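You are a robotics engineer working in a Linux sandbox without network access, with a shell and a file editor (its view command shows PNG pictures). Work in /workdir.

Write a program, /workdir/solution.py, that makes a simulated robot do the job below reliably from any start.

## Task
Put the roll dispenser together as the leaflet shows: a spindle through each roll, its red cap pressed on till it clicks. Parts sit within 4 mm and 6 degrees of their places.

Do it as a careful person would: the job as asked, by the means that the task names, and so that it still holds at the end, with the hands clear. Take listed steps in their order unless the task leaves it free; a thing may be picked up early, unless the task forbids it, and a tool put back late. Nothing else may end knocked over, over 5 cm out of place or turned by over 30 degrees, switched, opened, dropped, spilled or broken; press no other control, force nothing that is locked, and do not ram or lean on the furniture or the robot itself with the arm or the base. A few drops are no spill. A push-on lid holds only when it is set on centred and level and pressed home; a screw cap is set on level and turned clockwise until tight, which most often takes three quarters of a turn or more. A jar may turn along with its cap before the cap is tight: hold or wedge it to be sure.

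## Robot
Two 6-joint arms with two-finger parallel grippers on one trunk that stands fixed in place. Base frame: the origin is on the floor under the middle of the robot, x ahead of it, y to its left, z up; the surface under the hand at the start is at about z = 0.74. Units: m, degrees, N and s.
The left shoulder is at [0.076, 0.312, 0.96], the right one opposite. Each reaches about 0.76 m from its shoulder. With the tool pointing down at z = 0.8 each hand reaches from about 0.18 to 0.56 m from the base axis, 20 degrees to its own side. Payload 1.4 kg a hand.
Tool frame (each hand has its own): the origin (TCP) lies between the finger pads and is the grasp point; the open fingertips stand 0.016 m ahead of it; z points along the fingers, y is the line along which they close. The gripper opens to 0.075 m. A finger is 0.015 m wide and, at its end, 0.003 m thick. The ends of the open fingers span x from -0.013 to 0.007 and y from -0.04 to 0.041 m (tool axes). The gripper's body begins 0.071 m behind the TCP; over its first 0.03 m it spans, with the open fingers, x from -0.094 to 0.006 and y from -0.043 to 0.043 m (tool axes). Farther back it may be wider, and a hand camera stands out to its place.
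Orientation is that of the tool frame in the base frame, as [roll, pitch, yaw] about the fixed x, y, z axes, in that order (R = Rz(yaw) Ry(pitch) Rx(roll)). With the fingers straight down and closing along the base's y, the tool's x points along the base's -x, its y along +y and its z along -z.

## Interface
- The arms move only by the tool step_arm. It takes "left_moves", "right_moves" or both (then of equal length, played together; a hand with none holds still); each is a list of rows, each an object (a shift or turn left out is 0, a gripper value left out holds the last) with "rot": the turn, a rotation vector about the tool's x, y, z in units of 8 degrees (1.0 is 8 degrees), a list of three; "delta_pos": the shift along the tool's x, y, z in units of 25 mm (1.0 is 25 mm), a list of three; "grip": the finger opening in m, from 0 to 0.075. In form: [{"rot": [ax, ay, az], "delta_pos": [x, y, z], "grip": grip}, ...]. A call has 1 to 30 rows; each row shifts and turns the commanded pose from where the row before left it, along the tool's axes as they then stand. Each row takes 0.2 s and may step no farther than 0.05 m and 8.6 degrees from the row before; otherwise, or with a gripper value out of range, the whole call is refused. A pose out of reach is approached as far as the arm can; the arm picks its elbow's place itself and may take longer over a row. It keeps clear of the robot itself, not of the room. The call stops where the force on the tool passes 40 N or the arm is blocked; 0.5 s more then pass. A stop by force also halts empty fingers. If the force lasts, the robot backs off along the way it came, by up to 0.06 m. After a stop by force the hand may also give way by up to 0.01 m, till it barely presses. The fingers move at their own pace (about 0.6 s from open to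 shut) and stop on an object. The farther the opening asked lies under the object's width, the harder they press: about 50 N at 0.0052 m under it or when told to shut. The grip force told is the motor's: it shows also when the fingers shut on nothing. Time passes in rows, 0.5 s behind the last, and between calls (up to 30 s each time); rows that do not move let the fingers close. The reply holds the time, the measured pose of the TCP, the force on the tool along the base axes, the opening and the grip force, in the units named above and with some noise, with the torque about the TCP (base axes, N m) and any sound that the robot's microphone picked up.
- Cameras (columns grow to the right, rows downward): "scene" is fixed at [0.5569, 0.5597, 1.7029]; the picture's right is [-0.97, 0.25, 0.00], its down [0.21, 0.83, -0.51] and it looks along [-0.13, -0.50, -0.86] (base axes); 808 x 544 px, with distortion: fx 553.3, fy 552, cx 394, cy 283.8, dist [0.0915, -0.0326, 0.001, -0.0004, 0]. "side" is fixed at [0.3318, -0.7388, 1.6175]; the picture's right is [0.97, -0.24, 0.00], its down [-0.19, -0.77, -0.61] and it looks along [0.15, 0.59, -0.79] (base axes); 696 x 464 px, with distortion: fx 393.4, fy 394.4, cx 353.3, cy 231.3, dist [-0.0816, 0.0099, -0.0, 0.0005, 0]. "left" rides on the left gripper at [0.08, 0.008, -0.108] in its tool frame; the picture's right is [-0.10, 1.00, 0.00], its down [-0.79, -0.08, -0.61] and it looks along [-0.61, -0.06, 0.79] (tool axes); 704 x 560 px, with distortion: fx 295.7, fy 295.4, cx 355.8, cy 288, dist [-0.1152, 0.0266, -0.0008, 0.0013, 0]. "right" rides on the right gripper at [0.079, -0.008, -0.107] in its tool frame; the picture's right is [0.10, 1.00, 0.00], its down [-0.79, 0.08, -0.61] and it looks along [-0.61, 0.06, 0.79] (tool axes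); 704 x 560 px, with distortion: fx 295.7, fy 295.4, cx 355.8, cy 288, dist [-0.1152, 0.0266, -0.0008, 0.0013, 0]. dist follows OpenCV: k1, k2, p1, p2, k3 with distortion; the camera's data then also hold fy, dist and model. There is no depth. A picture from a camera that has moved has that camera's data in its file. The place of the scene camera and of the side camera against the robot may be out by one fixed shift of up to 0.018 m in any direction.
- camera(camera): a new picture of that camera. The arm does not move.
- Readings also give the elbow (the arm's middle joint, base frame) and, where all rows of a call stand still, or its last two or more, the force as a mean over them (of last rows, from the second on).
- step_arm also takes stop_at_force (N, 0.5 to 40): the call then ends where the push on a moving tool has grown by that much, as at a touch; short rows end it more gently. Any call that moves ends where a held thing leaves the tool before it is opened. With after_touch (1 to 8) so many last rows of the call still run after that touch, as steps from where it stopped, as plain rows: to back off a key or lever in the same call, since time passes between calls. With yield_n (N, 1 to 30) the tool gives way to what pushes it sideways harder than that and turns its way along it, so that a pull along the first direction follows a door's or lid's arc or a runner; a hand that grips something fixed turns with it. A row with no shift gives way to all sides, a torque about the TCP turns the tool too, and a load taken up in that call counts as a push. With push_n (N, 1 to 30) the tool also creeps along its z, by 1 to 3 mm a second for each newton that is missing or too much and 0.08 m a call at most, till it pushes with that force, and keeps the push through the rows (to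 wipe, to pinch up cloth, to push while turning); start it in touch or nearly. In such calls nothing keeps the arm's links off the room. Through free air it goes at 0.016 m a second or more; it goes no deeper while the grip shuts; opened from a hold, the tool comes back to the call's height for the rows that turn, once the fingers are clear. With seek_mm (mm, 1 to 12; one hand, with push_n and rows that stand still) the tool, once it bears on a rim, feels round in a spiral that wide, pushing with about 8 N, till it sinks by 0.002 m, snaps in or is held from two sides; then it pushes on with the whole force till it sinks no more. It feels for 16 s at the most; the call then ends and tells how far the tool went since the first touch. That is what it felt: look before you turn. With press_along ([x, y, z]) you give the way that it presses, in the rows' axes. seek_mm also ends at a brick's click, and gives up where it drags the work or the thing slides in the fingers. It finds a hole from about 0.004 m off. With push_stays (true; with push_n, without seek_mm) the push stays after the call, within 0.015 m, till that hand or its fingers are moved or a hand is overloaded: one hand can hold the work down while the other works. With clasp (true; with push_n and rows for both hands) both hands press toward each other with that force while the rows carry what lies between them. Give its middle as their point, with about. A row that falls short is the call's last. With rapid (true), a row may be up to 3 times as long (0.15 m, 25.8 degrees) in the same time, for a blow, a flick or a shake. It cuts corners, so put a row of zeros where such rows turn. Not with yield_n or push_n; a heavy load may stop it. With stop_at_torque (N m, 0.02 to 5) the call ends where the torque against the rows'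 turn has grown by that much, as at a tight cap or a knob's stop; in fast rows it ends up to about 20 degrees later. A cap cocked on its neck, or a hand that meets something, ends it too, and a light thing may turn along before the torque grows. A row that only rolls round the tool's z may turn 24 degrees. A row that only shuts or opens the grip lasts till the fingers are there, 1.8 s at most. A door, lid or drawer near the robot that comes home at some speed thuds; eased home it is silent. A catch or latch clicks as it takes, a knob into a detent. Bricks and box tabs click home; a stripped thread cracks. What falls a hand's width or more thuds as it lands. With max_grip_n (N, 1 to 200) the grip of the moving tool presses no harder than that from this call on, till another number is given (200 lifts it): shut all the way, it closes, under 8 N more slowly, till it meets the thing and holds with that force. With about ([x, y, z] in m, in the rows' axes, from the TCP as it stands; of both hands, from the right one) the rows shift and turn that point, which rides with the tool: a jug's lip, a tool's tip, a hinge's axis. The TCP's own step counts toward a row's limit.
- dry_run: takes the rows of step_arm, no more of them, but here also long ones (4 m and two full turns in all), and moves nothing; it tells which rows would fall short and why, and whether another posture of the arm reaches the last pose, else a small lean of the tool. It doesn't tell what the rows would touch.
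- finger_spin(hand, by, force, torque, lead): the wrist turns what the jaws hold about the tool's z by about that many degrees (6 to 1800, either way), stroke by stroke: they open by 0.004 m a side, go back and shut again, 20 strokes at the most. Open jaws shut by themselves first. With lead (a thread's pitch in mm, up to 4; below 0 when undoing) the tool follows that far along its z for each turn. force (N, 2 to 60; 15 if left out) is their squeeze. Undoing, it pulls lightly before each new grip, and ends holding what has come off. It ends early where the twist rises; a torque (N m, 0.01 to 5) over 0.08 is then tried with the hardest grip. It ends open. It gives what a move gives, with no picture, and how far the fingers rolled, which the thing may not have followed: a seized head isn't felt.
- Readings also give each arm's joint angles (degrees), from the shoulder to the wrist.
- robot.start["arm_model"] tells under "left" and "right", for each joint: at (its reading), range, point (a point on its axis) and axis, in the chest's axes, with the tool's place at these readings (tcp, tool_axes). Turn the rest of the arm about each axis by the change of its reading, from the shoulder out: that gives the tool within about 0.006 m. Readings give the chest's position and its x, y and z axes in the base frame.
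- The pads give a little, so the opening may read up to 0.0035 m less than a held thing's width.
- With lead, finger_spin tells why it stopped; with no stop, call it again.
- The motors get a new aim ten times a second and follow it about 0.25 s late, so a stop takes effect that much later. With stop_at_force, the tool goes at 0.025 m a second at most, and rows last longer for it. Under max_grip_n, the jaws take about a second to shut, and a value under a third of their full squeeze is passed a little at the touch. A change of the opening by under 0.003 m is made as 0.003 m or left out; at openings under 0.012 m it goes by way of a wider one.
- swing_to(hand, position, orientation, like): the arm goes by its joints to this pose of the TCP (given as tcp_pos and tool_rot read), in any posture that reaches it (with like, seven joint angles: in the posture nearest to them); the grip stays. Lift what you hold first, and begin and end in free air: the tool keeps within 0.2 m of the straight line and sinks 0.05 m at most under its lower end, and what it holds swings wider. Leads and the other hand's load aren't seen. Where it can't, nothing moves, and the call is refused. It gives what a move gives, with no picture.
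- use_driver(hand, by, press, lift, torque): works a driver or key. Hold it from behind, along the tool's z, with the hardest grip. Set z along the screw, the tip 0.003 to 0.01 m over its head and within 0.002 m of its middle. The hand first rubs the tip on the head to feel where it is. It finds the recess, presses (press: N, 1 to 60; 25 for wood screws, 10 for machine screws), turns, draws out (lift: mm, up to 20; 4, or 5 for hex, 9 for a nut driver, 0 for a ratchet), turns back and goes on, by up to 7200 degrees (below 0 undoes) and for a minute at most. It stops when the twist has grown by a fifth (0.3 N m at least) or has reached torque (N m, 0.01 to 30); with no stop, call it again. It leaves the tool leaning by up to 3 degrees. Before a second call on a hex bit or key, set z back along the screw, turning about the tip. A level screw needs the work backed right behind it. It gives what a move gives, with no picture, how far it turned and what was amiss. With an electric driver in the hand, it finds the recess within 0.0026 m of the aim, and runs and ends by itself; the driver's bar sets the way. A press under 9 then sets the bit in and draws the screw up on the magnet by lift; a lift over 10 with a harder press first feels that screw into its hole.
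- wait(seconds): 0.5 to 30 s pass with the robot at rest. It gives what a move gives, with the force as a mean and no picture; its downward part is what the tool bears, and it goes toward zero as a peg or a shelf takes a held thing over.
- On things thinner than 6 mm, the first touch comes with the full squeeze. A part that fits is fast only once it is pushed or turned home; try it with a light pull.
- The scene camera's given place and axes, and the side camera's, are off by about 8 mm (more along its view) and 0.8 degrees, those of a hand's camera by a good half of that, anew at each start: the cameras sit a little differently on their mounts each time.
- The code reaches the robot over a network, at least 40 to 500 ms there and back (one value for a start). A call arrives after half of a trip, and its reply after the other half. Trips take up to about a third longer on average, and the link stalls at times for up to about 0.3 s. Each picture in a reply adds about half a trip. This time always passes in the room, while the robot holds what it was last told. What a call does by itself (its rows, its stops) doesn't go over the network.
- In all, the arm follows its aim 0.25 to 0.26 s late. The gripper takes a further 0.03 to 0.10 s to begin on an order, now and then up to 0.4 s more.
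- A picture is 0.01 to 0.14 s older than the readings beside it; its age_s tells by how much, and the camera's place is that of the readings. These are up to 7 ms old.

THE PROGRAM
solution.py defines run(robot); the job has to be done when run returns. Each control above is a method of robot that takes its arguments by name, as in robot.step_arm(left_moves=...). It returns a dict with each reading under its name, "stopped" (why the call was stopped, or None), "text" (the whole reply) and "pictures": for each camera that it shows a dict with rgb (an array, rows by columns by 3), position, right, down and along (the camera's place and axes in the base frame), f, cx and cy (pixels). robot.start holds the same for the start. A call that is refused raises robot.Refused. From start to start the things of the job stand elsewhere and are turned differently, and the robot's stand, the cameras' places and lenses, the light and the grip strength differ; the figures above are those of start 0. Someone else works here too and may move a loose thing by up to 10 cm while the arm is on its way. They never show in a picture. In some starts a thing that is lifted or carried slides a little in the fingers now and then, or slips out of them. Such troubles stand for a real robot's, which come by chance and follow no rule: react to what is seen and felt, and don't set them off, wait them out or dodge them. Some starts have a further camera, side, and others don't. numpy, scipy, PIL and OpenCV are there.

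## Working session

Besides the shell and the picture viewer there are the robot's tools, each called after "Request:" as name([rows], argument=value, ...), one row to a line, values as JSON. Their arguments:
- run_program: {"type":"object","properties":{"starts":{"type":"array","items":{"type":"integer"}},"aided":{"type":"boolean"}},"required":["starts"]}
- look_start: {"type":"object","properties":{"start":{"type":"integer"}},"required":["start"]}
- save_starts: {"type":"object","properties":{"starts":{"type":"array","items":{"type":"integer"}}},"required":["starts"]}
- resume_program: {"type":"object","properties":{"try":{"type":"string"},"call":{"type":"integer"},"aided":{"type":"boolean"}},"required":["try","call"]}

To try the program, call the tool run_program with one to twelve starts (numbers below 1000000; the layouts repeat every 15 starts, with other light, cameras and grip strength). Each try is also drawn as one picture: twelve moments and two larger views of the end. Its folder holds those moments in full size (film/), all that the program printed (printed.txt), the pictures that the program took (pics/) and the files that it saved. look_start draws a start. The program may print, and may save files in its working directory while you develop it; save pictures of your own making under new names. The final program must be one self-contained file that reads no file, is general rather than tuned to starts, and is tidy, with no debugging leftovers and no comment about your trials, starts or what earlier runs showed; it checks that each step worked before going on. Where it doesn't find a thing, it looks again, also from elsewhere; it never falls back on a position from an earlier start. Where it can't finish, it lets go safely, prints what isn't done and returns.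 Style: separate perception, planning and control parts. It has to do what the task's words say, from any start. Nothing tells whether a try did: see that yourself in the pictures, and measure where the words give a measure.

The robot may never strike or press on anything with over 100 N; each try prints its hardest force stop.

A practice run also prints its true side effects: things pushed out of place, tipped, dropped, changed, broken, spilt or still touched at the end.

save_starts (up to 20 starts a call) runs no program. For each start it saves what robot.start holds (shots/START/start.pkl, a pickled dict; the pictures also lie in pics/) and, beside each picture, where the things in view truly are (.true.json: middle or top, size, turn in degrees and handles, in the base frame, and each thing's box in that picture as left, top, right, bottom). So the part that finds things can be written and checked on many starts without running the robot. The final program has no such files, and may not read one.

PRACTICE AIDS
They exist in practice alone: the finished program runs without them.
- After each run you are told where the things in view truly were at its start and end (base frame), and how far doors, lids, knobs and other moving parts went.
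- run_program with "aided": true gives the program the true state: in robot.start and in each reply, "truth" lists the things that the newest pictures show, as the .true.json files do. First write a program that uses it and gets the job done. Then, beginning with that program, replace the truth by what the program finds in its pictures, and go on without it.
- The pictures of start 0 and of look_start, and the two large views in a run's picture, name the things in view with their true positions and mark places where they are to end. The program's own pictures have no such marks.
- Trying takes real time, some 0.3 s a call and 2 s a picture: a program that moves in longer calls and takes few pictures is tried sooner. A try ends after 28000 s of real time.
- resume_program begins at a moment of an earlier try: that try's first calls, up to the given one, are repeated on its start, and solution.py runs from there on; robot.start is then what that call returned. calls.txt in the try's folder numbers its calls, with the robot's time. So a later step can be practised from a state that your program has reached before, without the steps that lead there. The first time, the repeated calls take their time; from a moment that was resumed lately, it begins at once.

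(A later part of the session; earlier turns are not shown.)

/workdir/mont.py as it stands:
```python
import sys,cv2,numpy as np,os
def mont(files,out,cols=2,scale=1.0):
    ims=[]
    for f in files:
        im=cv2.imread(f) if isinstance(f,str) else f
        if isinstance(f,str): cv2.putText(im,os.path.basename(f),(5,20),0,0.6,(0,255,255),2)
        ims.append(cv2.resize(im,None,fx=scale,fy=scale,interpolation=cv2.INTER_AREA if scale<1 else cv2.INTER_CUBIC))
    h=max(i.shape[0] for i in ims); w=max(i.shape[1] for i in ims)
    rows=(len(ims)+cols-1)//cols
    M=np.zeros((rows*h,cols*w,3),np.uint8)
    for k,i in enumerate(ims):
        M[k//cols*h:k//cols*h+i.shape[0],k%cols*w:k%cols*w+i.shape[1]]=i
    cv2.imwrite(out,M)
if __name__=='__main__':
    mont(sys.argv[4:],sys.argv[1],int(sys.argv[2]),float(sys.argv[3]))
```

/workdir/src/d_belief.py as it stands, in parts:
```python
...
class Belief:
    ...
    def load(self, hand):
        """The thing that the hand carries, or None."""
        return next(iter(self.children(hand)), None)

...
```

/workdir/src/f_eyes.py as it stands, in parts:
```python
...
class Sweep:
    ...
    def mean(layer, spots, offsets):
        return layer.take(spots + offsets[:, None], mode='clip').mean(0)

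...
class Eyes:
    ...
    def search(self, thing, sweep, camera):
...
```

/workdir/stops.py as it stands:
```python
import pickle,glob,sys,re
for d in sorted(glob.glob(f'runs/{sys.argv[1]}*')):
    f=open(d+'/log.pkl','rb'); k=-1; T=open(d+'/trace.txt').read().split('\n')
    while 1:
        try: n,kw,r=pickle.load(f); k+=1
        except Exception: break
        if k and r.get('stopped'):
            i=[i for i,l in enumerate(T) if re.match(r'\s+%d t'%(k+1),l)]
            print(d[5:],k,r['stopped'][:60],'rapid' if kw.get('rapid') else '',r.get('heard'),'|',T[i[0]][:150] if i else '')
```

View /workdir/v/a.png

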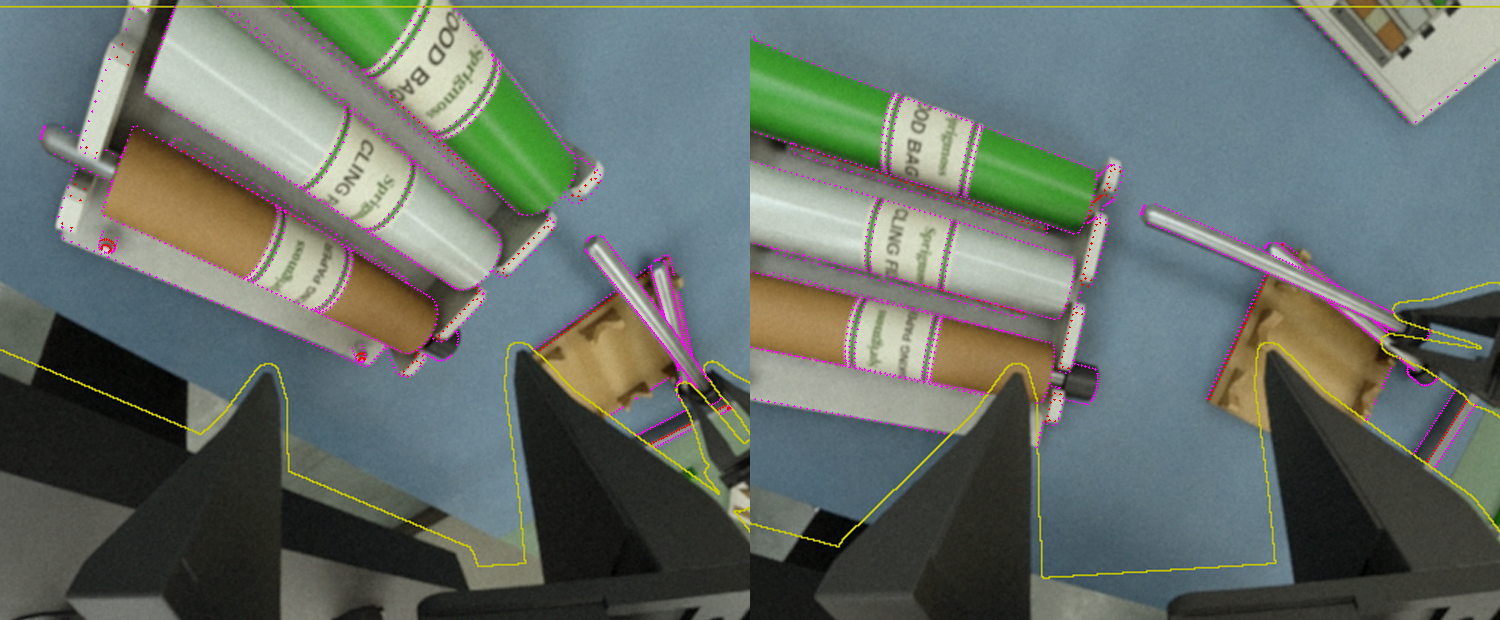

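```bash
cd /workdir; for d in runs/03[569]_* runs/04[02]_*; do awk -v d=${d:5} '/^==== /{if(n)printf "%s:%d%s ",d,n,s; n=0; s=""} /thread>draw_out/{n++; s=s "(" last ")"} /enter>slide|push_home>slide/{match($0,/on frame \[ *[-0-9.]+/); last=int(substr($0,RSTART+10,RLENGTH-10))} END{}' $d/trace.txt; done | fold -w 200; echo; cat runs/03[569]_*/trace.txt runs/04[02]_*/trace.txt | grep -c "==== fit_spindle"; grep -n "Lane\b" -A3 src/h_work.py | head -20; grep -n "def lane_station" -A42 src/h_work.py; grep -n "def frame_shape" -A16 src/c_shape.py
```

```text
036_start152:1(113) 036_start160:1(110) 036_start163:1(110) 039_start165:2(112)(112) 039_start173:1(110) 039_start175:1(-109) 039_start175:1(81) 039_start176:2(113)(114) 040_start171:2(112)(111) 040_s
tart179:1(111) 040_start181:1(106) 040_start184:2(112)(112) 040_start185:2(112)(116) 042_start165:4(104)(107)(107)(108) 042_start171:1(111) 042_start171:1(111) 042_start191:1(108) 042_start195:1(112) 
165
85:Lane = namedtuple('Lane', 'home past_far_slot in_far_slot before_far_slot deep midway '
86-                          'entered at_core sunk in_slot start raised')
87-
88-
89:def lane_station(belief, name, cradle):
90-    """The poses of that way, followed by some in between; the knob rides high where it has to."""
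91-    frame, rows, costs = belief.pose('frame'), [], []
92-    space = Space(belief, 'right', (name, 'frame', *ROLLS))
93-    for rise in (0, 1, 2):
94-        knob_ups = np.interp(LANE_STOPS[:, 0], (0.01, 0.04, 0.16), (0.001, 0.002 + 0.002 * rise, 0.002 + 0.007 * rise))
95-        row = [frame @ spindle_pose(cradle, x, knob_up, tip_up) for (x, tip_up), knob_up in zip(LANE_STOPS, knob_ups)]
96-        between = [T for pair in zip(row, row[1:]) for T in line_of_poses(*pair, 0.016)[:-1]]
97-        rows.append([*row, shifted(row[-1], EZ * 0.035), *between])
98-        gap = space.gaps(rows[-1], thing_skin(belief.shapes[name])).min()
99-        costs.append(0.3 * rise + narrowness(gap) + 1.5 * ramp(gap, 14 * MM, 4 * MM))
100-    return round_station(rows, costs, END_RELEASE, (name,), 30)
101-
102-
103-def cap_station(belief, name, cradle):
104-    stops = (CAP_HOME, 0), (CAP_START, 0), (CAP_START, 0.03)
105-    places = [belief.pose('frame') @ on_axis(cradle, x, up) for x, up in stops]
106-    return round_station([places], [0], END_RELEASE, (name, belief.seated(SPINDLES, cradle)), 30)
107-
108-
109-def plan_hook(belief, name):
110-    """A hand, and the two poses between which its shut fingers draw a thing nearer."""
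111-    T, (half, radius, _) = levelled(belief.pose(name)), belief.shapes[name].high / MM
112-    if T[:2, 1] @ (T[:2, 3] - shoulder('left' if T[1, 3] > 0 else 'right')[:2]) < 0:
113-        T = T @ HALF_TURN
114-    alongs = (-70, 0, 70) if half > 70 else [0]
115-    table = lattice(alongs, radius + np.arange(8, 33, 4), (-6, -2, 2, 5), range(20, 56, 5), (0, 15, 165, 180, 195, 345))
116-    poses = [pose(np.array([x, y, z]) * MM) @ pose(R=turn(EX * lean * DEG) @ turn(EZ * spin * DEG) @ TOOL_DOWN)
117-             @ pose(EZ * -0.016) for x, y, z, lean, spin in table]
118-    clear = Space(belief, 'right').hand_gaps(T @ poses, 0.0, far=0.008) > 2 * MM
119-    grasps = Grasps(np.array(poses)[clear], (table[:, 1] / 20 + table[:, 2] / 4 + table[:, 3] / 30)[clear])
120-    row = [T @ pose(EY * -way) for way in (0, 0.04, 0.075)]
121-    choice = choose_grasp(belief, HANDS, grasps, [Station(np.array([row]), np.zeros(1), 0.0, (name,))])
122-    return choice and (choice.hand, row[0] @ choice.grasp, row[-1] @ choice.grasp)
123-
124-
125-# ======================================================================================
126-# Planning: room to work in
127-# ======================================================================================
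128-# Areas in the frame's own axes (middle, half size): under the frame, at the spindles' way in,
129-# along all of their lane, and where the caps are pressed on.
130-FOOTPRINT = (0.0, 0.0), (0.113, 0.104)
131-GATE = (0.143, 0.016), (0.03, 0.088)
174:def frame_shape():
175-    """Origin under the plate's middle, x toward the knobs, y away from the pegs."""
176-    shape = Shape(4.0).hull(lattice((-113, 113), (-104, 104), (0, 13)), GREY)
177-    ends = [-74] + [y / MM + d for y in CRADLES[::-1] for d in (-7.5, 7.5)] + [104]
178-    for side in (1, -1):
179-        xs = (side * 105, side * 113)
180-        shape.hull(lattice(xs, (-74, 104), (13, 28.4)), GREY)
181-        for a, b in zip(ends[::2], ends[1::2]):
182-            shape.prism(xs, [(a, 28.4), (b, 28.4), (b, 54), (b - 4, 58), (a + 4, 58), (a, 54)], GREY)
183-        peg = pose((side * 0.09, PEG_ROW, 0), UPRIGHT)
184-        shape.turned([(13, 4, GREY), (28, 4, GREY), (31, 2.3, GREY), (31, 0, GREY)], peg)
185-        for y in CRADLES:
186-            rail = [(y / MM + side * d, z) for d, z in [(9.5, 13), (20, 24.1), (24.1, 24.1), (13, 13)]]
187-            shape.prism((-80, 80), rail, GREY)
188-    shape.patch((-107, 0, 107), range(-60, 101, 32), [12], PALE)
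189-    return shape.patch(range(-99, 100, 33), [-95], [12], PALE).done()
190-
```

```bash
cd /workdir; sed -n 70,86p src/h_work.py; cat > t114.py <<'E'
import re,glob,numpy as np
rows=[]
for f in sorted(glob.glob('runs/03[569]_*/trace.txt')+glob.glob('runs/04[02]_*/trace.txt')):
    L=open(f).read().split('\n'); cur=None
    for l in L:
        m=re.search(r'on frame \[([^\]]*)\] \[([^\]]*)\]',l)
        if ('enter>' in l or 'settle_load>settle>line R' in l) and m:
            if cur is None and 'enter>slide' in l: cur=[]
            if cur is not None: cur.append(('S' if 'settle' in l else 'M',np.array(m[1].split(),float),np.array(m[2].split(),float)))
        elif cur is not None and ('push_home' in l or 'draw_out' in l):
            ms=[i for i,c in enumerate(cur) if c[0]=='M']
            if len(ms)>1:
                a,b=cur[ms[1]-1],cur[ms[1]]; c=min((76,16,-44),key=lambda y:abs(y-a[1][1]))
                rows.append((f[5:17],'draw_out' in l,a[1][0],a[1][1]-c,a[1][2],b[1][0],b[1][1]-c,b[1][2]))
            cur=None
for r in rows:
    if r[1]: print(r[0],*['%6.1f'%v for v in r[2:]])
ok=np.array([r[2:] for r in rows if not r[1]]); print(len(ok),ok.mean(0).round(1),ok.std(0).round(1))
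E
python3 t114.py
```

```text
    return round_station([[levelled(belief.pose(name))]], [0], opening, (), most_lean, lifts)


def seat_station(belief, name, seat):
    """A roll or the bar is lowered onto its seat in the frame, either way round, unless it is upset."""
    places = [belief.pose('frame') @ seat @ way_round for way_round in BOTH_WAYS]
    opening, most_lean = (BAR_RELEASE, 0) if name == 'bar' else (ROLL_RELEASE, 42)
    costs = np.full(2, np.inf if is_upset(belief, name) else 0)
    return round_station([[T, shifted(T, EZ * ABOVE)] for T in places], costs, opening, (name,), most_lean)


# A spindle's way, from home back to where it sets out: its x, and how far its tip rides above the axis.
# The tip enters the near slot high, sinks to its bottom to meet the roll's core, and rises for the far slot.
LANE_STOPS = np.array([(4, 0.5), (13, 4), (22, 5.5), (41, 5.5), (110, 3), (170, 1), (213, -1),
                       (227, -2), (239, -2.5), (239, 8.5), (258, 8.5)]) * MM
Lane = namedtuple('Lane', 'home past_far_slot in_far_slot before_far_slot deep midway '
                          'entered at_core sunk in_slot start raised')
036_start152  125.2   -0.3   43.2  113.4   -3.8   36.3
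036_start160  124.0   -0.4   45.8  110.9    2.6   37.3
036_start163  125.6    0.0   45.2  110.9   -4.0   35.4
039_start165  125.3    0.7   44.1  112.2   -4.2   35.8
039_start165  124.6   -1.1   44.8  112.4   -4.3   35.9
039_start173  125.0    0.1   43.6  110.9   -2.4   41.0
039_start175  125.3    0.5   43.8  105.6   -2.9   45.1
039_start176  124.8   -0.9   43.6  113.2   -1.7   37.3
039_start176  125.2   -0.5   43.3  114.4   -1.6   34.7
040_start171  124.3    1.2   44.6  112.7   -4.1   37.4
040_start171  124.8    0.5   43.2  111.9   -3.1   38.4
040_start179  124.3   -1.0   44.8  111.1   -1.0   37.8
040_start181  123.9    0.1   45.2  106.8   -2.9   43.9
040_start184  124.9   -1.0   44.1  112.1   -2.7   37.8
040_start184  125.3   -0.5   43.3  112.7   -3.6   36.8
040_start185  125.6   -0.2   44.1  112.9   -0.6   31.6
040_start185  124.9   -0.7   42.7  116.8   -0.3   30.5
042_start165  125.4   -0.7   43.0  110.0   -3.1   38.7
042_start165  124.6   -0.8   43.6  107.6   -3.4   40.3
042_start165  125.0   -0.1   44.5  107.8   -1.4   41.4
042_start165  123.9   -0.7   44.1  109.0   -2.8   40.8
042_start171  125.1   -0.2   44.6  111.6   -2.4   37.9
042_start171  125.0   -0.9   44.1  111.9   -3.6   35.1
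042_start191  125.2    0.1   44.5  109.1   -1.6   38.9
042_start195  124.4   -0.3   44.1  112.3   -3.6   36.8
156 [125.   -0.   43.8 106.3  -0.5  43.2] [0.5 0.7 0.7 1.  0.8 2.2]
```

Request:
run_program(starts=[197,198,199,200,201,202,203,204,205,206,207,208], aided=true)

```text
start 197: the program ran to its end; ended at 548 s after 317 calls; force stops 0; side effects: none; picture: runs/043_start197/film.png
truly, at the start (base frame, m): dispenser frame middle [0.553, -0.029, 0.769], turned -92.0 degrees; baking paper refill middle [0.525, 0.208, 0.762], turned -81.0 degrees; cling film refill middle [0.623, 0.236, 0.762], turned -83.0 degrees; food bag refill middle [0.371, 0.251, 0.762], turned -165.0 degrees; spindle middle [0.435, -0.303, 0.761], turned -9.0 degrees; spindle middle [0.494, -0.312, 0.761], turned -9.0 degrees; spindle middle [0.554, -0.322, 0.761], turned -9.0 degrees; guide bar middle [0.625, -0.56, 0.751], turned -145.0 degrees; end cap middle [0.426, 0.34, 0.754], turned -4.0 degrees; end cap middle [0.352, 0.467, 0.754], turned 13.0 degrees; end cap middle [0.479, 0.381, 0.754], turned -37.0 degrees; spindle rest middle [0.496, -0.301, 0.752], turned -99.0 degrees
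truly, at the end (base frame, m): dispenser frame middle [0.352, 0.04, 0.769], turned -83.0 degrees; baking paper refill middle [0.309, 0.036, 0.776], turned 97.0 degrees; cling film refill middle [0.367, 0.044, 0.776], turned 97.0 degrees; food bag refill middle [0.427, 0.051, 0.776], turned 97.0 degrees; spindle middle [0.369, 0.038, 0.776], turned 7.0 degrees; spindle middle [0.31, 0.031, 0.776], turned 7.0 degrees; spindle middle [0.429, 0.046, 0.776], turned 7.0 degrees; guide bar middle [0.265, 0.03, 0.765], turned -83.0 degrees; end cap middle [0.352, 0.168, 0.776], turned 7.0 degrees; end cap middle [0.294, 0.161, 0.776], turned 7.0 degrees; end cap middle [0.412, 0.176, 0.776], turned 7.0 degrees; spindle rest middle [0.496, -0.301, 0.752], turned -99.0 degrees; foil sample middle [0.298, -0.799, 0.751], turned -2.0 degrees
truly, parts that move: sample box inner wall turns from 90 (shut) to 0 (open) degrees: -0 at the start, -0 to -0 on the way, -0 at the end; sample box left front ear turns from 90 (shut) to 0 (open) degrees: -0 at the start, -0 to -0 on the way, -0 at the end
The dispenser is put together.

start 198: the program ran to its end; ended at 626 s after 423 calls; force stops 0; side effects: none; picture: runs/043_start198/film.png
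truly, at the start (base frame, m): dispenser frame middle [0.506, 0.087, 0.769], turned -82.0 degrees; baking paper refill middle [0.491, 0.339, 0.762], turned -90.0 degrees; cling film refill middle [0.724, 0.385, 0.762], turned 4.0 degrees; food bag refill middle [0.351, 0.334, 0.762], turned 161.0 degrees; spindle middle [0.437, -0.209, 0.761], turned 2.0 degrees; spindle middle [0.497, -0.207, 0.761], turned 2.0 degrees; spindle middle [0.557, -0.205, 0.761], turned 2.0 degrees; guide bar middle [0.723, -0.259, 0.751], turned -79.0 degrees; end cap middle [0.44, 0.494, 0.754], turned -30.0 degrees; end cap middle [0.472, 0.552, 0.754], turned 35.0 degrees; end cap middle [0.603, 0.529, 0.754], turned -7.0 degrees; spindle rest middle [0.496, -0.196, 0.752], turned -88.0 degrees; foil sample middle [0.298, -0.699, 0.751], turned -2.0 degrees; paper sample middle [0.473, -0.704, 0.751], turned 3.0 degrees
truly, at the end (base frame, m): dispenser frame middle [0.355, 0.123, 0.769], turned -82.0 degrees; baking paper refill middle [0.312, 0.119, 0.776], turned 98.0 degrees; cling film refill middle [0.372, 0.127, 0.776], turned -82.0 degrees; food bag refill middle [0.431, 0.135, 0.776], turned 98.0 degrees; spindle middle [0.431, 0.13, 0.776], turned 8.0 degrees; spindle middle [0.372, 0.122, 0.776], turned 8.0 degrees; spindle middle [0.313, 0.114, 0.776], turned 8.0 degrees; guide bar middle [0.267, 0.111, 0.765], turned 97.0 degrees; end cap middle [0.413, 0.259, 0.776], turned 8.0 degrees; end cap middle [0.355, 0.251, 0.776], turned 8.0 degrees; end cap middle [0.295, 0.243, 0.776], turned 8.0 degrees; foil sample middle [0.298, -0.699, 0.751], turned -2.0 degrees; spindle rest middle [0.496, -0.196, 0.752], turned -88.0 degrees; paper sample middle [0.473, -0.704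, 0.751], turned 3.0 degrees
The dispenser is put together.

start 199: the program ran to its end; ended at 639 s after 382 calls; force stops 0; side effects: none; picture: runs/043_start199/film.png
truly, at the start (base frame, m): dispenser frame middle [0.493, -0.258, 0.769], turned -93.0 degrees; baking paper refill middle [0.507, -0.023, 0.762], turned -89.0 degrees; cling film refill middle [0.711, 0.067, 0.762], turned -25.0 degrees; food bag refill middle [0.256, -0.202, 0.762], turned -96.0 degrees; spindle middle [0.441, -0.524, 0.761], turned -4.0 degrees; spindle middle [0.501, -0.528, 0.761], turned -4.0 degrees; spindle middle [0.561, -0.532, 0.761], turned -4.0 degrees; guide bar middle [0.291, -0.575, 0.751], turned -58.0 degrees; end cap middle [0.324, 0.133, 0.754], turned 26.0 degrees; end cap middle [0.359, 0.228, 0.754], turned 25.0 degrees; end cap middle [0.458, 0.16, 0.754], turned 2.0 degrees; red label screen middle [0.407, 0.525, 0.746], turned -85.0 degrees; yellow label screen middle [0.492, 0.547, 0.746], turned -93.0 degrees; spindle rest middle [0.501, -0.517, 0.752], turned -94.0 degrees; leaflet middle [0.724, -0.283, 0.873], turned -88.0 degrees
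truly, at the end (base frame, m): dispenser frame middle [0.459, -0.173, 0.769], turned -90.0 degrees; baking paper refill middle [0.415, -0.172, 0.776], turned 90.0 degrees; cling film refill middle [0.476, -0.171, 0.776], turned 90.0 degrees; food bag refill middle [0.536, -0.171, 0.776], turned 90.0 degrees; spindle middle [0.416, -0.177, 0.776], turned 0.0 degrees; spindle middle [0.476, -0.177, 0.776], turned 0.0 degrees; spindle middle [0.535, -0.177, 0.776], turned 0.0 degrees; guide bar middle [0.37, -0.174, 0.765], turned 90.0 degrees; end cap middle [0.475, -0.046, 0.776], turned 0.0 degrees; end cap middle [0.415, -0.046, 0.776], turned 0.0 degrees; end cap middle [0.535, -0.046, 0.776], turned 0.0 degrees; red label screen middle [0.407, 0.525, 0.746], turned -85.0 degrees; yellow label screen middle [0.492, 0.547, 0.746], turned -93.0 degrees; spindle rest middle [0.502, -0.517, 0.752], turned -94.0 degrees
The dispenser is put together.

start 200: the program ran to its end; ended at 553 s after 374 calls; force stops 0; side effects: none; picture: runs/043_start200/film.png
truly, at the start (base frame, m): dispenser frame middle [0.359, -0.227, 0.769], turned 93.0 degrees; baking paper refill middle [0.553, -0.114, 0.762], turned -92.0 degrees; cling film refill middle [0.62, -0.061, 0.762], turned -91.0 degrees; food bag refill middle [0.466, 0.202, 0.762], turned -178.0 degrees; spindle middle [0.351, -0.517, 0.761], turned -24.0 degrees; spindle middle [0.406, -0.541, 0.761], turned -24.0 degrees; spindle middle [0.461, -0.566, 0.761], turned -24.0 degrees; guide bar middle [0.542, -0.806, 0.751], turned 177.0 degrees; end cap middle [0.345, 0.057, 0.754], turned -23.0 degrees; end cap middle [0.445, 0.137, 0.754], turned 17.0 degrees; end cap middle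 [0.571, 0.088, 0.754], turned -6.0 degrees; red label screen middle [0.457, 0.475, 0.746], turned -85.0 degrees; yellow label screen middle [0.542, 0.497, 0.746], turned -93.0 degrees; spindle rest middle [0.41, -0.531, 0.752], turned -114.0 degrees
truly, at the end (base frame, m): dispenser frame middle [0.331, -0.12, 0.769], turned -103.0 degrees; baking paper refill middle [0.289, -0.112, 0.776], turned 78.0 degrees; cling film refill middle [0.347, -0.124, 0.776], turned 77.0 degrees; food bag refill middle [0.406, -0.135, 0.776], turned 77.0 degrees; spindle middle [0.405, -0.14, 0.776], turned -13.0 degrees; spindle middle [0.346, -0.127, 0.776], turned -13.0 degrees; spindle middle [0.287, -0.114, 0.776], turned -13.0 degrees; guide bar middle [0.245, -0.1, 0.765], turned -102.0 degrees; end cap middle [0.316, 0.013, 0.776], turned -13.0 degrees; end cap middle [0.433, -0.012, 0.776], turned -13.0 degrees; end cap middle [0.374, 0.0, 0.776], turned -13.0 degrees; spindle rest middle [0.41, -0.531, 0.752], turned -114.0 degrees; red label screen middle [0.457, 0.475, 0.746], turned -85.0 degrees; yellow label screen middle [0.542, 0.497, 0.746], turned -93.0 degrees
The dispenser is put together.

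start 201: the program ran to its end; ended at 562 s after 399 calls; force stops 0; side effects: none; picture: runs/043_start201/film.png
truly, at the start (base frame, m): dispenser frame middle [0.53, 0.171, 0.769], turned -94.0 degrees; baking paper refill middle [0.519, 0.413, 0.762], turned -86.0 degrees; cling film refill middle [0.676, 0.454, 0.762], turned -53.0 degrees; food bag refill middle [0.32, 0.315, 0.762], turned 86.0 degrees; spindle middle [0.401, -0.125, 0.761], turned 8.0 degrees; spindle middle [0.461, -0.117, 0.761], turned 8.0 degrees; spindle middle [0.52, -0.109, 0.761], turned 8.0 degrees; guide bar middle [0.643, -0.167, 0.751], turned -91.0 degrees; end cap middle [0.321, 0.555, 0.754], turned -22.0 degrees; end cap middle [0.321, 0.619, 0.754], turned 15.0 degrees; end cap middle [0.5, 0.619, 0.754], turned 30.0 degrees; foil sample middle [0.298, -0.599, 0.751], turned -2.0 degrees; paper sample middle [0.473, -0.604, 0.751], turned 3.0 degrees; spindle rest middle [0.459, -0.106, 0.752], turned -82.0 degrees; sample box inner wall middle [0.388, -0.719, 0.741], turned to -0.0 degrees (shut 90.0, open 0.0); sample box wall top middle [0.388, -0.75, 0.741], turned to -0.0 degrees (shut 90.0, open 0.0)
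truly, at the end (base frame, m): dispenser frame middle [0.326, 0.219, 0.769], turned -77.0 degrees; baking paper refill middle [0.283, 0.21, 0.776], turned -77.0 degrees; cling film refill middle [0.341, 0.224, 0.776], turned 103.0 degrees; food bag refill middle [0.399, 0.236, 0.776], turned -77.0 degrees; spindle middle [0.343, 0.219, 0.776], turned 13.0 degrees; spindle middle [0.284, 0.205, 0.776], turned 13.0 degrees; spindle middle [0.401, 0.232, 0.776], turned 13.0 degrees; guide bar middle [0.238, 0.199, 0.765], turned -77.0 degrees; end cap middle [0.313, 0.346, 0.776], turned 13.0 degrees; end cap middle [0.372, 0.359, 0.776], turned 13.0 degrees; end cap middle [0.255, 0.333, 0.776], turned 13.0 degrees; foil sample middle [0.298, -0.599, 0.751], turned -2.0 degrees; paper sample middle [0.473, -0.604, 0.751], turned 3.0 degrees; sample box inner wall middle [0.388, -0.719, 0.741], turned to -0.0 degrees (shut 90.0, open 0.0); sample box wall top middle [0.388, -0.75, 0.741], turned to -0.0 degrees (shut 90.0, open 0.0); sample box right front ear middle [0.251, -0.782, 0.741], turned to -0.0 degrees (shut 90.0, open 0.0)
truly, parts that move: sample box inner wall turns from 90 (shut) to 0 (open) degrees: -0 at the start, -0 to -0 on the way, -0 at the end; sample box wall top turns from 90 (shut) to 0 (open) degrees: -0 at the start, -0 to -0 on the way, -0 at the end; sample box right front ear turns from 90 (shut) to 0 (open) degrees: -0 at the start, -0 to -0 on the way, -0 at the end
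The dispenser is put together.

start 202: the program ran to its end; ended at 838 s after 556 calls; force stops 0; side effects: none; picture: runs/043_start202/film.png
truly, at the start (base frame, m): dispenser frame middle [0.534, 0.027, 0.769], turned -89.0 degrees; baking paper refill middle [0.553, 0.294, 0.762], turned -73.0 degrees; cling film refill middle [0.713, 0.355, 0.762], turned 105.0 degrees; food bag refill middle [0.419, 0.291, 0.762], turned -111.0 degrees; spindle middle [0.45, -0.252, 0.761], turned 2.0 degrees; spindle middle [0.51, -0.25, 0.761], turned 2.0 degrees; spindle middle [0.57, -0.248, 0.761], turned 2.0 degrees; guide bar middle [0.426, -0.439, 0.751], turned -4.0 degrees; end cap middle [0.39, 0.435, 0.754], turned -7.0 degrees; end cap middle [0.443, 0.444, 0.754], turned 10.0 degrees; end cap middle [0.611, 0.448, 0.754], turned 16.0 degrees; spindle rest middle [0.509, -0.239, 0.752], turned -88.0 degrees; foil sample middle [0.348, -0.749, 0.751], turned -2.0 degrees
truly, at the end (base frame, m): dispenser frame middle [0.416, 0.105, 0.769], turned -73.0 degrees; baking paper refill middle [0.375, 0.091, 0.776], turned 107.0 degrees; cling film refill middle [0.431, 0.11, 0.776], turned -73.0 degrees; food bag refill middle [0.489, 0.127, 0.776], turned 108.0 degrees; spindle middle [0.433, 0.105, 0.776], turned 18.0 degrees; spindle middle [0.375, 0.087, 0.776], turned 18.0 degrees; spindle middle [0.49, 0.123, 0.776], turned -163.0 degrees; guide bar middle [0.332, 0.078, 0.765], turned 107.0 degrees; end cap middle [0.394, 0.23, 0.776], turned 18.0 degrees; end cap middle [0.451, 0.248, 0.776], turned 17.0 degrees; end cap middle [0.336, 0.212, 0.776], turned 18.0 degrees; spindle rest middle [0.509, -0.239, 0.752],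 turned -88.0 degrees; foil sample middle [0.348, -0.749, 0.751], turned -2.0 degrees
truly, parts that move: sample box inner wall turns from 90 (shut) to 0 (open) degrees: -0 at the start, -0 to -0 on the way, -0 at the end
Setback Trouble('the green roll is no longer in the left hand') call 24
Setback Trouble('the green roll is no longer in the left hand') call 47
Setback Trouble('the spindle does not go through its roll') call 208
The dispenser is put together.

start 203: the program ran to its end; ended at 814 s after 425 calls; force stops 0; side effects: none; picture: runs/043_start203/film.png
truly, at the start (base frame, m): dispenser frame middle [0.545, 0.224, 0.769], turned 93.0 degrees; baking paper refill middle [0.258, 0.46, 0.762], turned -85.0 degrees; cling film refill middle [0.637, 0.514, 0.762], turned 4.0 degrees; food bag refill middle [0.358, 0.303, 0.762], turned -103.0 degrees; spindle middle [0.383, -0.034, 0.761], turned -31.0 degrees; spindle middle [0.435, -0.065, 0.761], turned -31.0 degrees; spindle middle [0.486, -0.096, 0.761], turned -31.0 degrees; guide bar middle [0.635, -0.317, 0.751], turned 23.0 degrees; end cap middle [0.514, 0.628, 0.754], turned -15.0 degrees; end cap middle [0.452, 0.619, 0.754], turned 19.0 degrees; end cap middle [0.398, 0.606, 0.754], turned 23.0 degrees; spindle rest middle [0.44, -0.055, 0.752], turned -121.0 degrees
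truly, at the end (base frame, m): dispenser frame middle [0.444, 0.302, 0.769], turned -111.0 degrees; baking paper refill middle [0.403, 0.32, 0.776], turned 68.0 degrees; cling film refill middle [0.459, 0.297, 0.776], turned 68.0 degrees; food bag refill middle [0.513, 0.274, 0.776], turned 69.0 degrees; spindle middle [0.513, 0.271, 0.776], turned -22.0 degrees; spindle middle [0.401, 0.314, 0.776], turned -21.0 degrees; spindle middle [0.457, 0.291, 0.776], turned -21.0 degrees; guide bar middle [0.361, 0.335, 0.765], turned 68.0 degrees; end cap middle [0.561, 0.393, 0.776], turned 156.0 degrees; end cap middle [0.505, 0.413, 0.776], turned -21.0 degrees; end cap middle [0.448, 0.436, 0.776], turned -21.0 degrees; foil sample middle [0.298, -0.599, 0.751], turned -2.0 degrees; paper sample middle [0.473, -0.604, 0.751], turned 3.0 degrees; sample box inner wall middle [0.388, -0.719, 0.741], turned to -0.0 degrees (shut 90.0, open 0.0); sample box wall top middle [0.388, -0.75, 0.741], turned to -0.0 degrees (shut 90.0, open 0.0); sample box right front ear middle [0.251, -0.782, 0.741], turned to -0.0 degrees (shut 90.0, open 0.0)
truly, parts that move: sample box inner wall turns from 90 (shut) to 0 (open) degrees: -0 at the start, -0 to -0 on the way, -0 at the end; sample box front wall turns from 90 (shut) to 0 (open) degrees: -0 at the start, -0 to -0 on the way, -0 at the end; sample box wall top turns from 90 (shut) to 0 (open) degrees: -0 at the start, -0 to -0 on the way, -0 at the end; sample box right front ear turns from 90 (shut) to 0 (open) degrees: -0 at the start, -0 to -0 on the way, -0 at the end
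The dispenser is put together.

start 204: the program ran to its end; ended at 496 s after 353 calls; force stops 1, the hardest at 56 N; side effects: none; picture: runs/043_start204/film.png
truly, at the start (base frame, m): dispenser frame middle [0.503, 0.091, 0.769], turned -80.0 degrees; baking paper refill middle [0.57, 0.525, 0.762], turned -92.0 degrees; cling film refill middle [0.647, 0.355, 0.762], turned -95.0 degrees; food bag refill middle [0.327, 0.338, 0.762], turned 147.0 degrees; spindle middle [0.514, -0.192, 0.761], turned -2.0 degrees; spindle middle [0.574, -0.194, 0.761], turned -2.0 degrees; spindle middle [0.634, -0.196, 0.761], turned -2.0 degrees; guide bar middle [0.474, -0.378, 0.751], turned 168.0 degrees; end cap middle [0.469, 0.365, 0.754], turned 0.0 degrees; end cap middle [0.51, 0.578, 0.754], turned -19.0 degrees; end cap middle [0.508, 0.444, 0.754], turned 32.0 degrees; foil sample middle [0.298, -0.699, 0.751], turned -2.0 degrees; paper sample middle [0.473, -0.704, 0.751], turned 3.0 degrees; spindle rest middle [0.574, -0.183, 0.752], turned -92.0 degrees
truly, at the end (base frame, m): dispenser frame middle [0.381, 0.126, 0.769], turned -103.0 degrees; baking paper refill middle [0.338, 0.137, 0.776], turned -103.0 degrees; cling film refill middle [0.397, 0.123, 0.776], turned 77.0 degrees; food bag refill middle [0.456, 0.11, 0.776], turned -103.0 degrees; spindle middle [0.337, 0.131, 0.776], turned -13.0 degrees; spindle middle [0.455, 0.105, 0.776], turned -13.0 degrees; spindle middle [0.396, 0.118, 0.776], turned -13.0 degrees; guide bar middle [0.294, 0.146, 0.765], turned -103.0 degrees; end cap middle [0.483, 0.233, 0.776], turned -13.0 degrees; end cap middle [0.425, 0.246, 0.776], turned -6.0 degrees; end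 cap middle [0.366, 0.259, 0.776], turned -13.0 degrees; foil sample middle [0.298, -0.699, 0.751], turned -2.0 degrees; paper sample middle [0.473, -0.704, 0.751], turned 3.0 degrees; spindle rest middle [0.574, -0.183, 0.752], turned -92.0 degrees
The dispenser is put together.

start 205: the program ran to its end; ended at 684 s after 445 calls; force stops 0; side effects: none; picture: runs/043_start205/film.png
truly, at the start (base frame, m): dispenser frame middle [0.453, 0.291, 0.769], turned -1.0 degrees; baking paper refill middle [0.514, 0.548, 0.762], turned -84.0 degrees; cling film refill middle [0.685, 0.565, 0.762], turned 178.0 degrees; food bag refill middle [0.371, 0.569, 0.762], turned 38.0 degrees; spindle middle [0.331, 0.006, 0.761], turned -15.0 degrees; spindle middle [0.389, -0.01, 0.761], turned -15.0 degrees; spindle middle [0.447, -0.025, 0.761], turned -15.0 degrees; guide bar middle [0.616, -0.249, 0.751], turned -17.0 degrees; end cap middle [0.331, 0.69, 0.754], turned 30.0 degrees; end cap middle [0.521, 0.765, 0.754], turned -18.0 degrees; end cap middle [0.597, 0.634, 0.754], turned -19.0 degrees; spindle rest middle [0.391, 0.001, 0.752], turned -105.0 degrees
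truly, at the end (base frame, m): dispenser frame middle [0.353, 0.341, 0.769], turned -91.0 degrees; baking paper refill middle [0.31, 0.342, 0.776], turned 89.0 degrees; cling film refill middle [0.369, 0.342, 0.776], turned 89.0 degrees; food bag refill middle [0.429, 0.342, 0.776], turned -90.0 degrees; spindle middle [0.31, 0.337, 0.776], turned -1.0 degrees; spindle middle [0.369, 0.337, 0.776], turned 0.0 degrees; spindle middle [0.43, 0.336, 0.776], turned 179.0 degrees; guide bar middle [0.265, 0.343, 0.765], turned -91.0 degrees; end cap middle [0.431, 0.467, 0.776], turned -1.0 degrees; end cap middle [0.311, 0.468, 0.776], turned -1.0 degrees; end cap middle [0.37, 0.468, 0.776], turned 6.0 degrees; foil sample middle [0.298, -0.499, 0.751], turned -2.0 degrees; paper sample middle [0.473, -0.504, 0.751], turned 3.0 degrees; sample box inner wall middle [0.388, -0.619, 0.741], turned to -0.0 degrees (shut 90.0, open 0.0); sample box wall top middle [0.388, -0.65, 0.741], turned to -0.0 degrees (shut 90.0, open 0.0); sample box right front ear middle [0.251, -0.682, 0.741], turned to -0.0 degrees (shut 90.0, open 0.0)
truly, parts that move: sample box inner wall turns from 90 (shut) to 0 (open) degrees: -0 at the start, -0 to -0 on the way, -0 at the end; sample box wall top turns from 90 (shut) to 0 (open) degrees: -0 at the start, -0 to -0 on the way, -0 at the end; sample box right front ear turns from 90 (shut) to 0 (open) degrees: -0 at the start, -0 to -0 on the way, -0 at the end; sample box front wall turns from 90 (shut) to 0 (open) degrees: -0 at the start, -0 to -0 on the way, -0 at the end
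The dispenser is put together.

start 206: the program ran to its end; ended at 624 s after 377 calls; force stops 0; side effects: none; picture: runs/043_start206/film.png
truly, at the start (base frame, m): dispenser frame middle [0.528, -0.159, 0.769], turned -87.0 degrees; baking paper refill middle [0.482, 0.08, 0.762], turned -84.0 degrees; cling film refill middle [0.633, 0.162, 0.762], turned 90.0 degrees; food bag refill middle [0.335, -0.189, 0.762], turned 77.0 degrees; spindle middle [0.506, -0.433, 0.761], turned 3.0 degrees; spindle middle [0.566, -0.43, 0.761], turned 3.0 degrees; spindle middle [0.626, -0.427, 0.761], turned 3.0 degrees; guide bar middle [0.6, -0.674, 0.751], turned 161.0 degrees; end cap middle [0.375, 0.197, 0.754], turned -29.0 degrees; end cap middle [0.39, 0.294, 0.754], turned 37.0 degrees; end cap middle [0.384, 0.1, 0.754], turned 1.0 degrees; red label screen middle [0.457, 0.625, 0.746], turned -85.0 degrees; spindle rest middle [0.565, -0.419, 0.752], turned -87.0 degrees; yellow label screen middle [0.542, 0.647, 0.746], turned -93.0 degrees
truly, at the end (base frame, m): dispenser frame middle [0.326, -0.195, 0.769], turned -99.0 degrees; baking paper refill middle [0.283, -0.19, 0.776], turned -99.0 degrees; cling film refill middle [0.342, -0.197, 0.776], turned 81.0 degrees; food bag refill middle [0.401, -0.207, 0.776], turned -99.0 degrees; spindle middle [0.4, -0.211, 0.776], turned -9.0 degrees; spindle middle [0.341, -0.201, 0.776], turned -10.0 degrees; spindle middle [0.282, -0.192, 0.776], turned -10.0 degrees; guide bar middle [0.239, -0.18, 0.765], turned -99.0 degrees; end cap middle [0.421, -0.082, 0.776], turned -9.0 degrees; end cap middle [0.304, -0.063, 0.776], turned -10.0 degrees; end cap middle [0.363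, -0.072, 0.776], turned -10.0 degrees; red label screen middle [0.457, 0.625, 0.746], turned -85.0 degrees; spindle rest middle [0.566, -0.419, 0.752], turned -87.0 degrees; yellow label screen middle [0.542, 0.647, 0.746], turned -93.0 degrees
truly, parts that move: sample box inner wall turns from 90 (shut) to 0 (open) degrees: -0 at the start, -0 to -0 on the way, -0 at the end
The dispenser is put together.

start 207: the program ran to its end; ended at 724 s after 438 calls; force stops 0; side effects: none; picture: runs/043_start207/film.png
truly, at the start (base frame, m): dispenser frame middle [0.576, 0.028, 0.769], turned -95.0 degrees; baking paper refill middle [0.384, 0.378, 0.762], turned 0.0 degrees; cling film refill middle [0.682, 0.309, 0.762], turned 104.0 degrees; food bag refill middle [0.378, 0.253, 0.762], turned -143.0 degrees; spindle middle [0.447, -0.279, 0.761], turned 17.0 degrees; spindle middle [0.504, -0.261, 0.761], turned 17.0 degrees; spindle middle [0.562, -0.243, 0.761], turned 17.0 degrees; guide bar middle [0.5, -0.525, 0.751], turned 24.0 degrees; end cap middle [0.404, 0.445, 0.754], turned -14.0 degrees; end cap middle [0.564, 0.512, 0.754], turned 15.0 degrees; end cap middle [0.528, 0.459, 0.754], turned 32.0 degrees; spindle rest middle [0.501, -0.251, 0.752], turned -73.0 degrees; foil sample middle [0.348, -0.749, 0.751], turned -2.0 degrees
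truly, at the end (base frame, m): dispenser frame middle [0.459, 0.088, 0.769], turned -70.0 degrees; baking paper refill middle [0.418, 0.074, 0.776], turned -70.0 degrees; cling film refill middle [0.475, 0.093, 0.776], turned -70.0 degrees; food bag refill middle [0.531, 0.114, 0.776], turned 110.0 degrees; spindle middle [0.476, 0.09, 0.776], turned -160.0 degrees; spindle middle [0.419, 0.07, 0.776], turned 20.0 degrees; spindle middle [0.532, 0.11, 0.776], turned 20.0 degrees; guide bar middle [0.375, 0.059, 0.765], turned 109.0 degrees; end cap middle [0.432, 0.213, 0.776], turned 20.0 degrees; end cap middle [0.376, 0.193, 0.776], turned 20.0 degrees; end cap middle [0.489, 0.233, 0.776], turned 20.0 degrees; spindle rest middle [0.501, -0.251, 0.752], turned -72.0 degrees; foil sample middle [0.348, -0.749, 0.751], turned -2.0 degrees
truly, parts that move: sample box inner wall turns from 90 (shut) to 0 (open) degrees: -0 at the start, -0 to -0 on the way, -0 at the end; sample box wall top turns from 90 (shut) to 0 (open) degrees: -0 at the start, -0 to -0 on the way, -0 at the end
Setback Trouble('the bar is no longer in the right hand') call 397
The dispenser is put together.

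start 208: the program ran to its end; ended at 570 s after 375 calls; force stops 0; side effects: none; picture: runs/043_start208/film.png
truly, at the start (base frame, m): dispenser frame middle [0.57, 0.047, 0.769], turned -91.0 degrees; baking paper refill middle [0.576, 0.29, 0.762], turned -94.0 degrees; cling film refill middle [0.656, 0.28, 0.762], turned -84.0 degrees; food bag refill middle [0.39, 0.283, 0.762], turned -6.0 degrees; spindle middle [0.392, -0.279, 0.761], turned 26.0 degrees; spindle middle [0.446, -0.254, 0.761], turned 26.0 degrees; spindle middle [0.501, -0.228, 0.761], turned 26.0 degrees; guide bar middle [0.67, -0.483, 0.751], turned -2.0 degrees; end cap middle [0.478, 0.421, 0.754], turned 9.0 degrees; end cap middle [0.514, 0.507, 0.754], turned -2.0 degrees; end cap middle [0.44, 0.347, 0.754], turned -19.0 degrees; spindle rest middle [0.441, -0.244, 0.752], turned -64.0 degrees
truly, at the end (base frame, m): dispenser frame middle [0.394, 0.1, 0.769], turned -79.0 degrees; baking paper refill middle [0.352, 0.092, 0.776], turned 101.0 degrees; cling film refill middle [0.409, 0.102, 0.776], turned 101.0 degrees; food bag refill middle [0.47, 0.114, 0.776], turned -80.0 degrees; spindle middle [0.47, 0.11, 0.776], turned 11.0 degrees; spindle middle [0.353, 0.088, 0.776], turned 11.0 degrees; spindle middle [0.411, 0.099, 0.776], turned 11.0 degrees; guide bar middle [0.307, 0.084, 0.765], turned 101.0 degrees; end cap middle [0.386, 0.228, 0.776], turned 11.0 degrees; end cap middle [0.328, 0.217, 0.776], turned 11.0 degrees; end cap middle [0.446, 0.239, 0.776], turned 11.0 degrees; spindle rest middle [0.441, -0.244, 0.752], turned -64.0 degrees; foil sample middle [0.348, -0.749, 0.751], turned -2.0 degrees
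truly, parts that move: sample box inner wall turns from 90 (shut) to 0 (open) degrees: -0 at the start, -0 to -0 on the way, -0 at the end
The dispenser is put together.
```

```bash
cd /workdir; python3 chk.py 043 | cut -c1-32 | paste -sd' ' | fold -w 200; python3 stops.py 043 | cut -c1-230; cat > t115.py <<'E'
from dev import *
for run in sys.argv[1:]:
    d=glob.glob(f'runs/{run}*')[0]; f=open(d+'/log.pkl','rb'); k=0; last=None
    while True:
        try: name,kw,r=pickle.load(f)
        except EOFError: break
        if r.get('truth') and (name=='camera' or k==0):
            caps=[t for t in r['truth'] if t['name']=='end cap']
            if caps: last=(k,caps)
        k+=1
    print(run,last[0]); 
    for c in last[1]: print('  ',{a:b for a,b in c.items() if a not in('box','name')})
E
python3 t115.py 043_start204 043_start205 043_start203 | cut -c1-260; grep -n "==== fit_cap\|snap" runs/043_start204/trace.txt | cut -c1-200
```

```text
043_start197 n 10 worst 2.1 | ba 043_start198 n 10 worst 2.2 | ba 043_start199 n 10 worst 2.2 | ba 043_start200 n 10 worst 1.8 | ba 043_start201 n 10 worst 1.5 | ba 043_start202 n 10 worst 1.3 | ba 04
3_start203 n 10 worst 2.0 | ba 043_start204 n 10 worst 1.4 | ba 043_start205 n 10 worst 1.7 | ba 043_start206 n 10 worst 2.3 | ba 043_start207 n 10 worst 1.0 | ba 043_start208 n 10 worst 1.5 | ba
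043_start202 23 stopped in row 5 (left hand): the held thing left the tool;   None |   24 t55 carry>lift>line L n5 at[425 289 830] F[-3  0  0] w5.4 lead[0 0 0 0 0 0] push0   
043_start202 46 stopped in row 5 (left hand): the held thing left the tool;   None |   47 t102 carry>lift>line L n5 at[307 287 826] F[0 0 0] w0.0 lead[0 0 0 0 0 0] push0   
043_start203 307 stopped in row 2 (right hand): the arm was blocked; the comm  snap |   308 t618 push_on>press>exert L n2 at[507 408 779] F[2 3 4] w26.9 lead[0 0 0 0 0 0] push0 on frame [-123.    17.7   32.8] [57.3 -0.1 -0. ]  
043_start203 362 stopped in row 2 (right hand): the arm was blocked; the comm  None |   363 t708 push_on>press>exert L n2 at[564 386 777] F[1 3 4] w26.6 lead[0 0 0 0 0 0] push0 on frame [-126.9   78.6   34.2] [57.3 -0.3  0.1]  
043_start204 222 stopped in row 2 (right hand): the arm was blocked; the comm  None |   223 t333 push_on>press>exert L n2 at[376 260 781] F[0 3 3] w26.8 lead[0 0 0 0 0 0] push0 on frame [-124.3  -45.2   34.1] [57.3 -0.2  0. ]  
043_start204 227 stopped in row 1 (left hand): the force on the tool passed i rapid snap |   228 t339 push_on>press>exert L n1 at[375 260 781] F[3 7 7] w26.8 lead[0 0 0 0 0 0] push0 on frame [-123.5  -45.5   34.3] [57.3 -0.3 -0.2]
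043_start207 396 stopped in row 9 (right hand): the held thing left the tool;  None |   397 t647 line_up>go>travel R n19 at[ 527 -244  847] F[-1  0 -1] w0.0 lead[0 0 0 0 0 0] push0   
043_start204 351
   {'centre': [0.483, 0.233, 0.776], 'size': [0.028, 0.028, 0.024], 'yaw': -13.0, 'tilt': 90, 'foot_top_z': [0.76, 0.792]}
   {'centre': [0.425, 0.246, 0.776], 'size': [0.028, 0.028, 0.024], 'yaw': -6.0, 'tilt': 90, 'foot_top_z': [0.762, 0.79]}
   {'centre': [0.366, 0.259, 0.776], 'size': [0.028, 0.028, 0.024], 'yaw': -13.0, 'tilt': 90, 'foot_top_z': [0.759, 0.792]}
043_start205 443
   {'centre': [0.431, 0.467, 0.776], 'size': [0.028, 0.028, 0.024], 'yaw': -1.0, 'tilt': 90, 'foot_top_z': [0.758, 0.793]}
   {'centre': [0.311, 0.468, 0.776], 'size': [0.028, 0.028, 0.024], 'yaw': -1.0, 'tilt': 90, 'foot_top_z': [0.758, 0.793]}
   {'centre': [0.37, 0.468, 0.776], 'size': [0.028, 0.028, 0.024], 'yaw': 6.0, 'tilt': 90, 'foot_top_z': [0.762, 0.79]}
043_start203 423
   {'centre': [0.561, 0.393, 0.776], 'size': [0.028, 0.028, 0.024], 'yaw': 156.0, 'tilt': 90, 'foot_top_z': [0.762, 0.79]}
   {'centre': [0.505, 0.413, 0.776], 'size': [0.028, 0.028, 0.024], 'yaw': -21.0, 'tilt': 90, 'foot_top_z': [0.759, 0.793]}
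   {'centre': [0.448, 0.436, 0.776], 'size': [0.028, 0.028, 0.024], 'yaw': -21.0, 'tilt': 90, 'foot_top_z': [0.76, 0.792]}
207:==== fit_cap() after call 196 t293
258:==== fit_cap() after call 235 t346
287:  260 t376 push_on>press>exert L n2 at[492 227 779] F[ 4 21  7] w26.8 lead[ 1 -1  0  0  0  0] push19 on frame [-118.8   75.3   35.4] [57.3 -0.5  1.1]  snap
288:  260 t376 push_on>press>exert R n2 at[434 -21 781] F[ -4 -21   6] w26.8 lead[-1  0  0  1 -1  0] push19   snap
298:==== fit_cap() after call 267 t384
347:  310 t436 push_on>press>exert L n2 at[433 243 780] F[ 4 26  5] w27.0 lead[ 1 -1  0  0  0  0] push26 on frame [-119.4   14.1   34.7] [57.3 -0.5  1.4]  snap
348:  310 t436 push_on>press>exert R n2 at[376  -4 783] F[ -5 -27  11] w26.8 lead[-1  0  0  0 -1  0] push26   snap
```

```bash
cd /workdir; grep "LOOK left" runs/043_start204/trace.txt | tail -3 | cut -c1-120; grep "LOOK left" runs/043_start205/trace.txt | tail -3| cut -c1-120; cat > t116.py <<'E'
from dev import *
ims=[]
for run in sys.argv[1:]:
    d=glob.glob(f'runs/{run}*')[0]; ks=[int(l.split()[0]) for l in open(d+'/trace.txt') if 'LOOK left by confirm' in l and 'c1:' in l and 'c2:' in l and 'c3:' in l and 'green' in l]
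    f=open(d+'/log.pkl','rb')
    for k in range(ks[-1]+1): name,kw,r=pickle.load(f)
    ims.append(cv2.resize(r['pictures']['left']['rgb'][:400,:,::-1],None,fx=1.1,fy=1.1)); print(ks[-1])
cv2.imwrite('v/a.png',np.hstack(ims))
E
python3 t116.py 043_start204 043_start205
```

```text
298 LOOK left by press_cap 0.8s frame:11,-1,1/0 green:11,-1,0/0 white:11,-1,0/0 s3:10,-1,1/0 c1:12,-1,0/-101 c2:11,-1,0/
317 LOOK left by confirm 1.1s frame:10,-1,1/0 green:10,-1,0/0 white:11,-1,1/0 brown:10,-1,1/0 c1:11,-1,0/-7 c2:11,-1,0/0
348 LOOK left by look_at 0.9s frame:10,-2,1/0 green:10,-2,0/0 white:10,-2,1/0 brown:10,-2,1/0 bar:10,-1,1/0 c1:11,-2,0/-
430 LOOK left by confirm 0.9s frame:3,0,0/1 rest:(397,-1,740/-104) green:3,0,0/0 white:3,0,0/1 brown:3,-1,0/1 bar:2,-1,0
438 LOOK left by confirm 1.0s frame:3,0,0/1 rest:(397,-1,740/-104) green:4,0,0/0 white:3,-1,-1/1 brown:3,-1,0/1 bar:2,-1
440 LOOK left by look_at 1.0s frame:3,0,0/1 rest:(397,-1,740/-104) green:4,-1,0/0 white:3,-1,-1/1 brown:3,-1,0/1 bar:2,-
317
369
```

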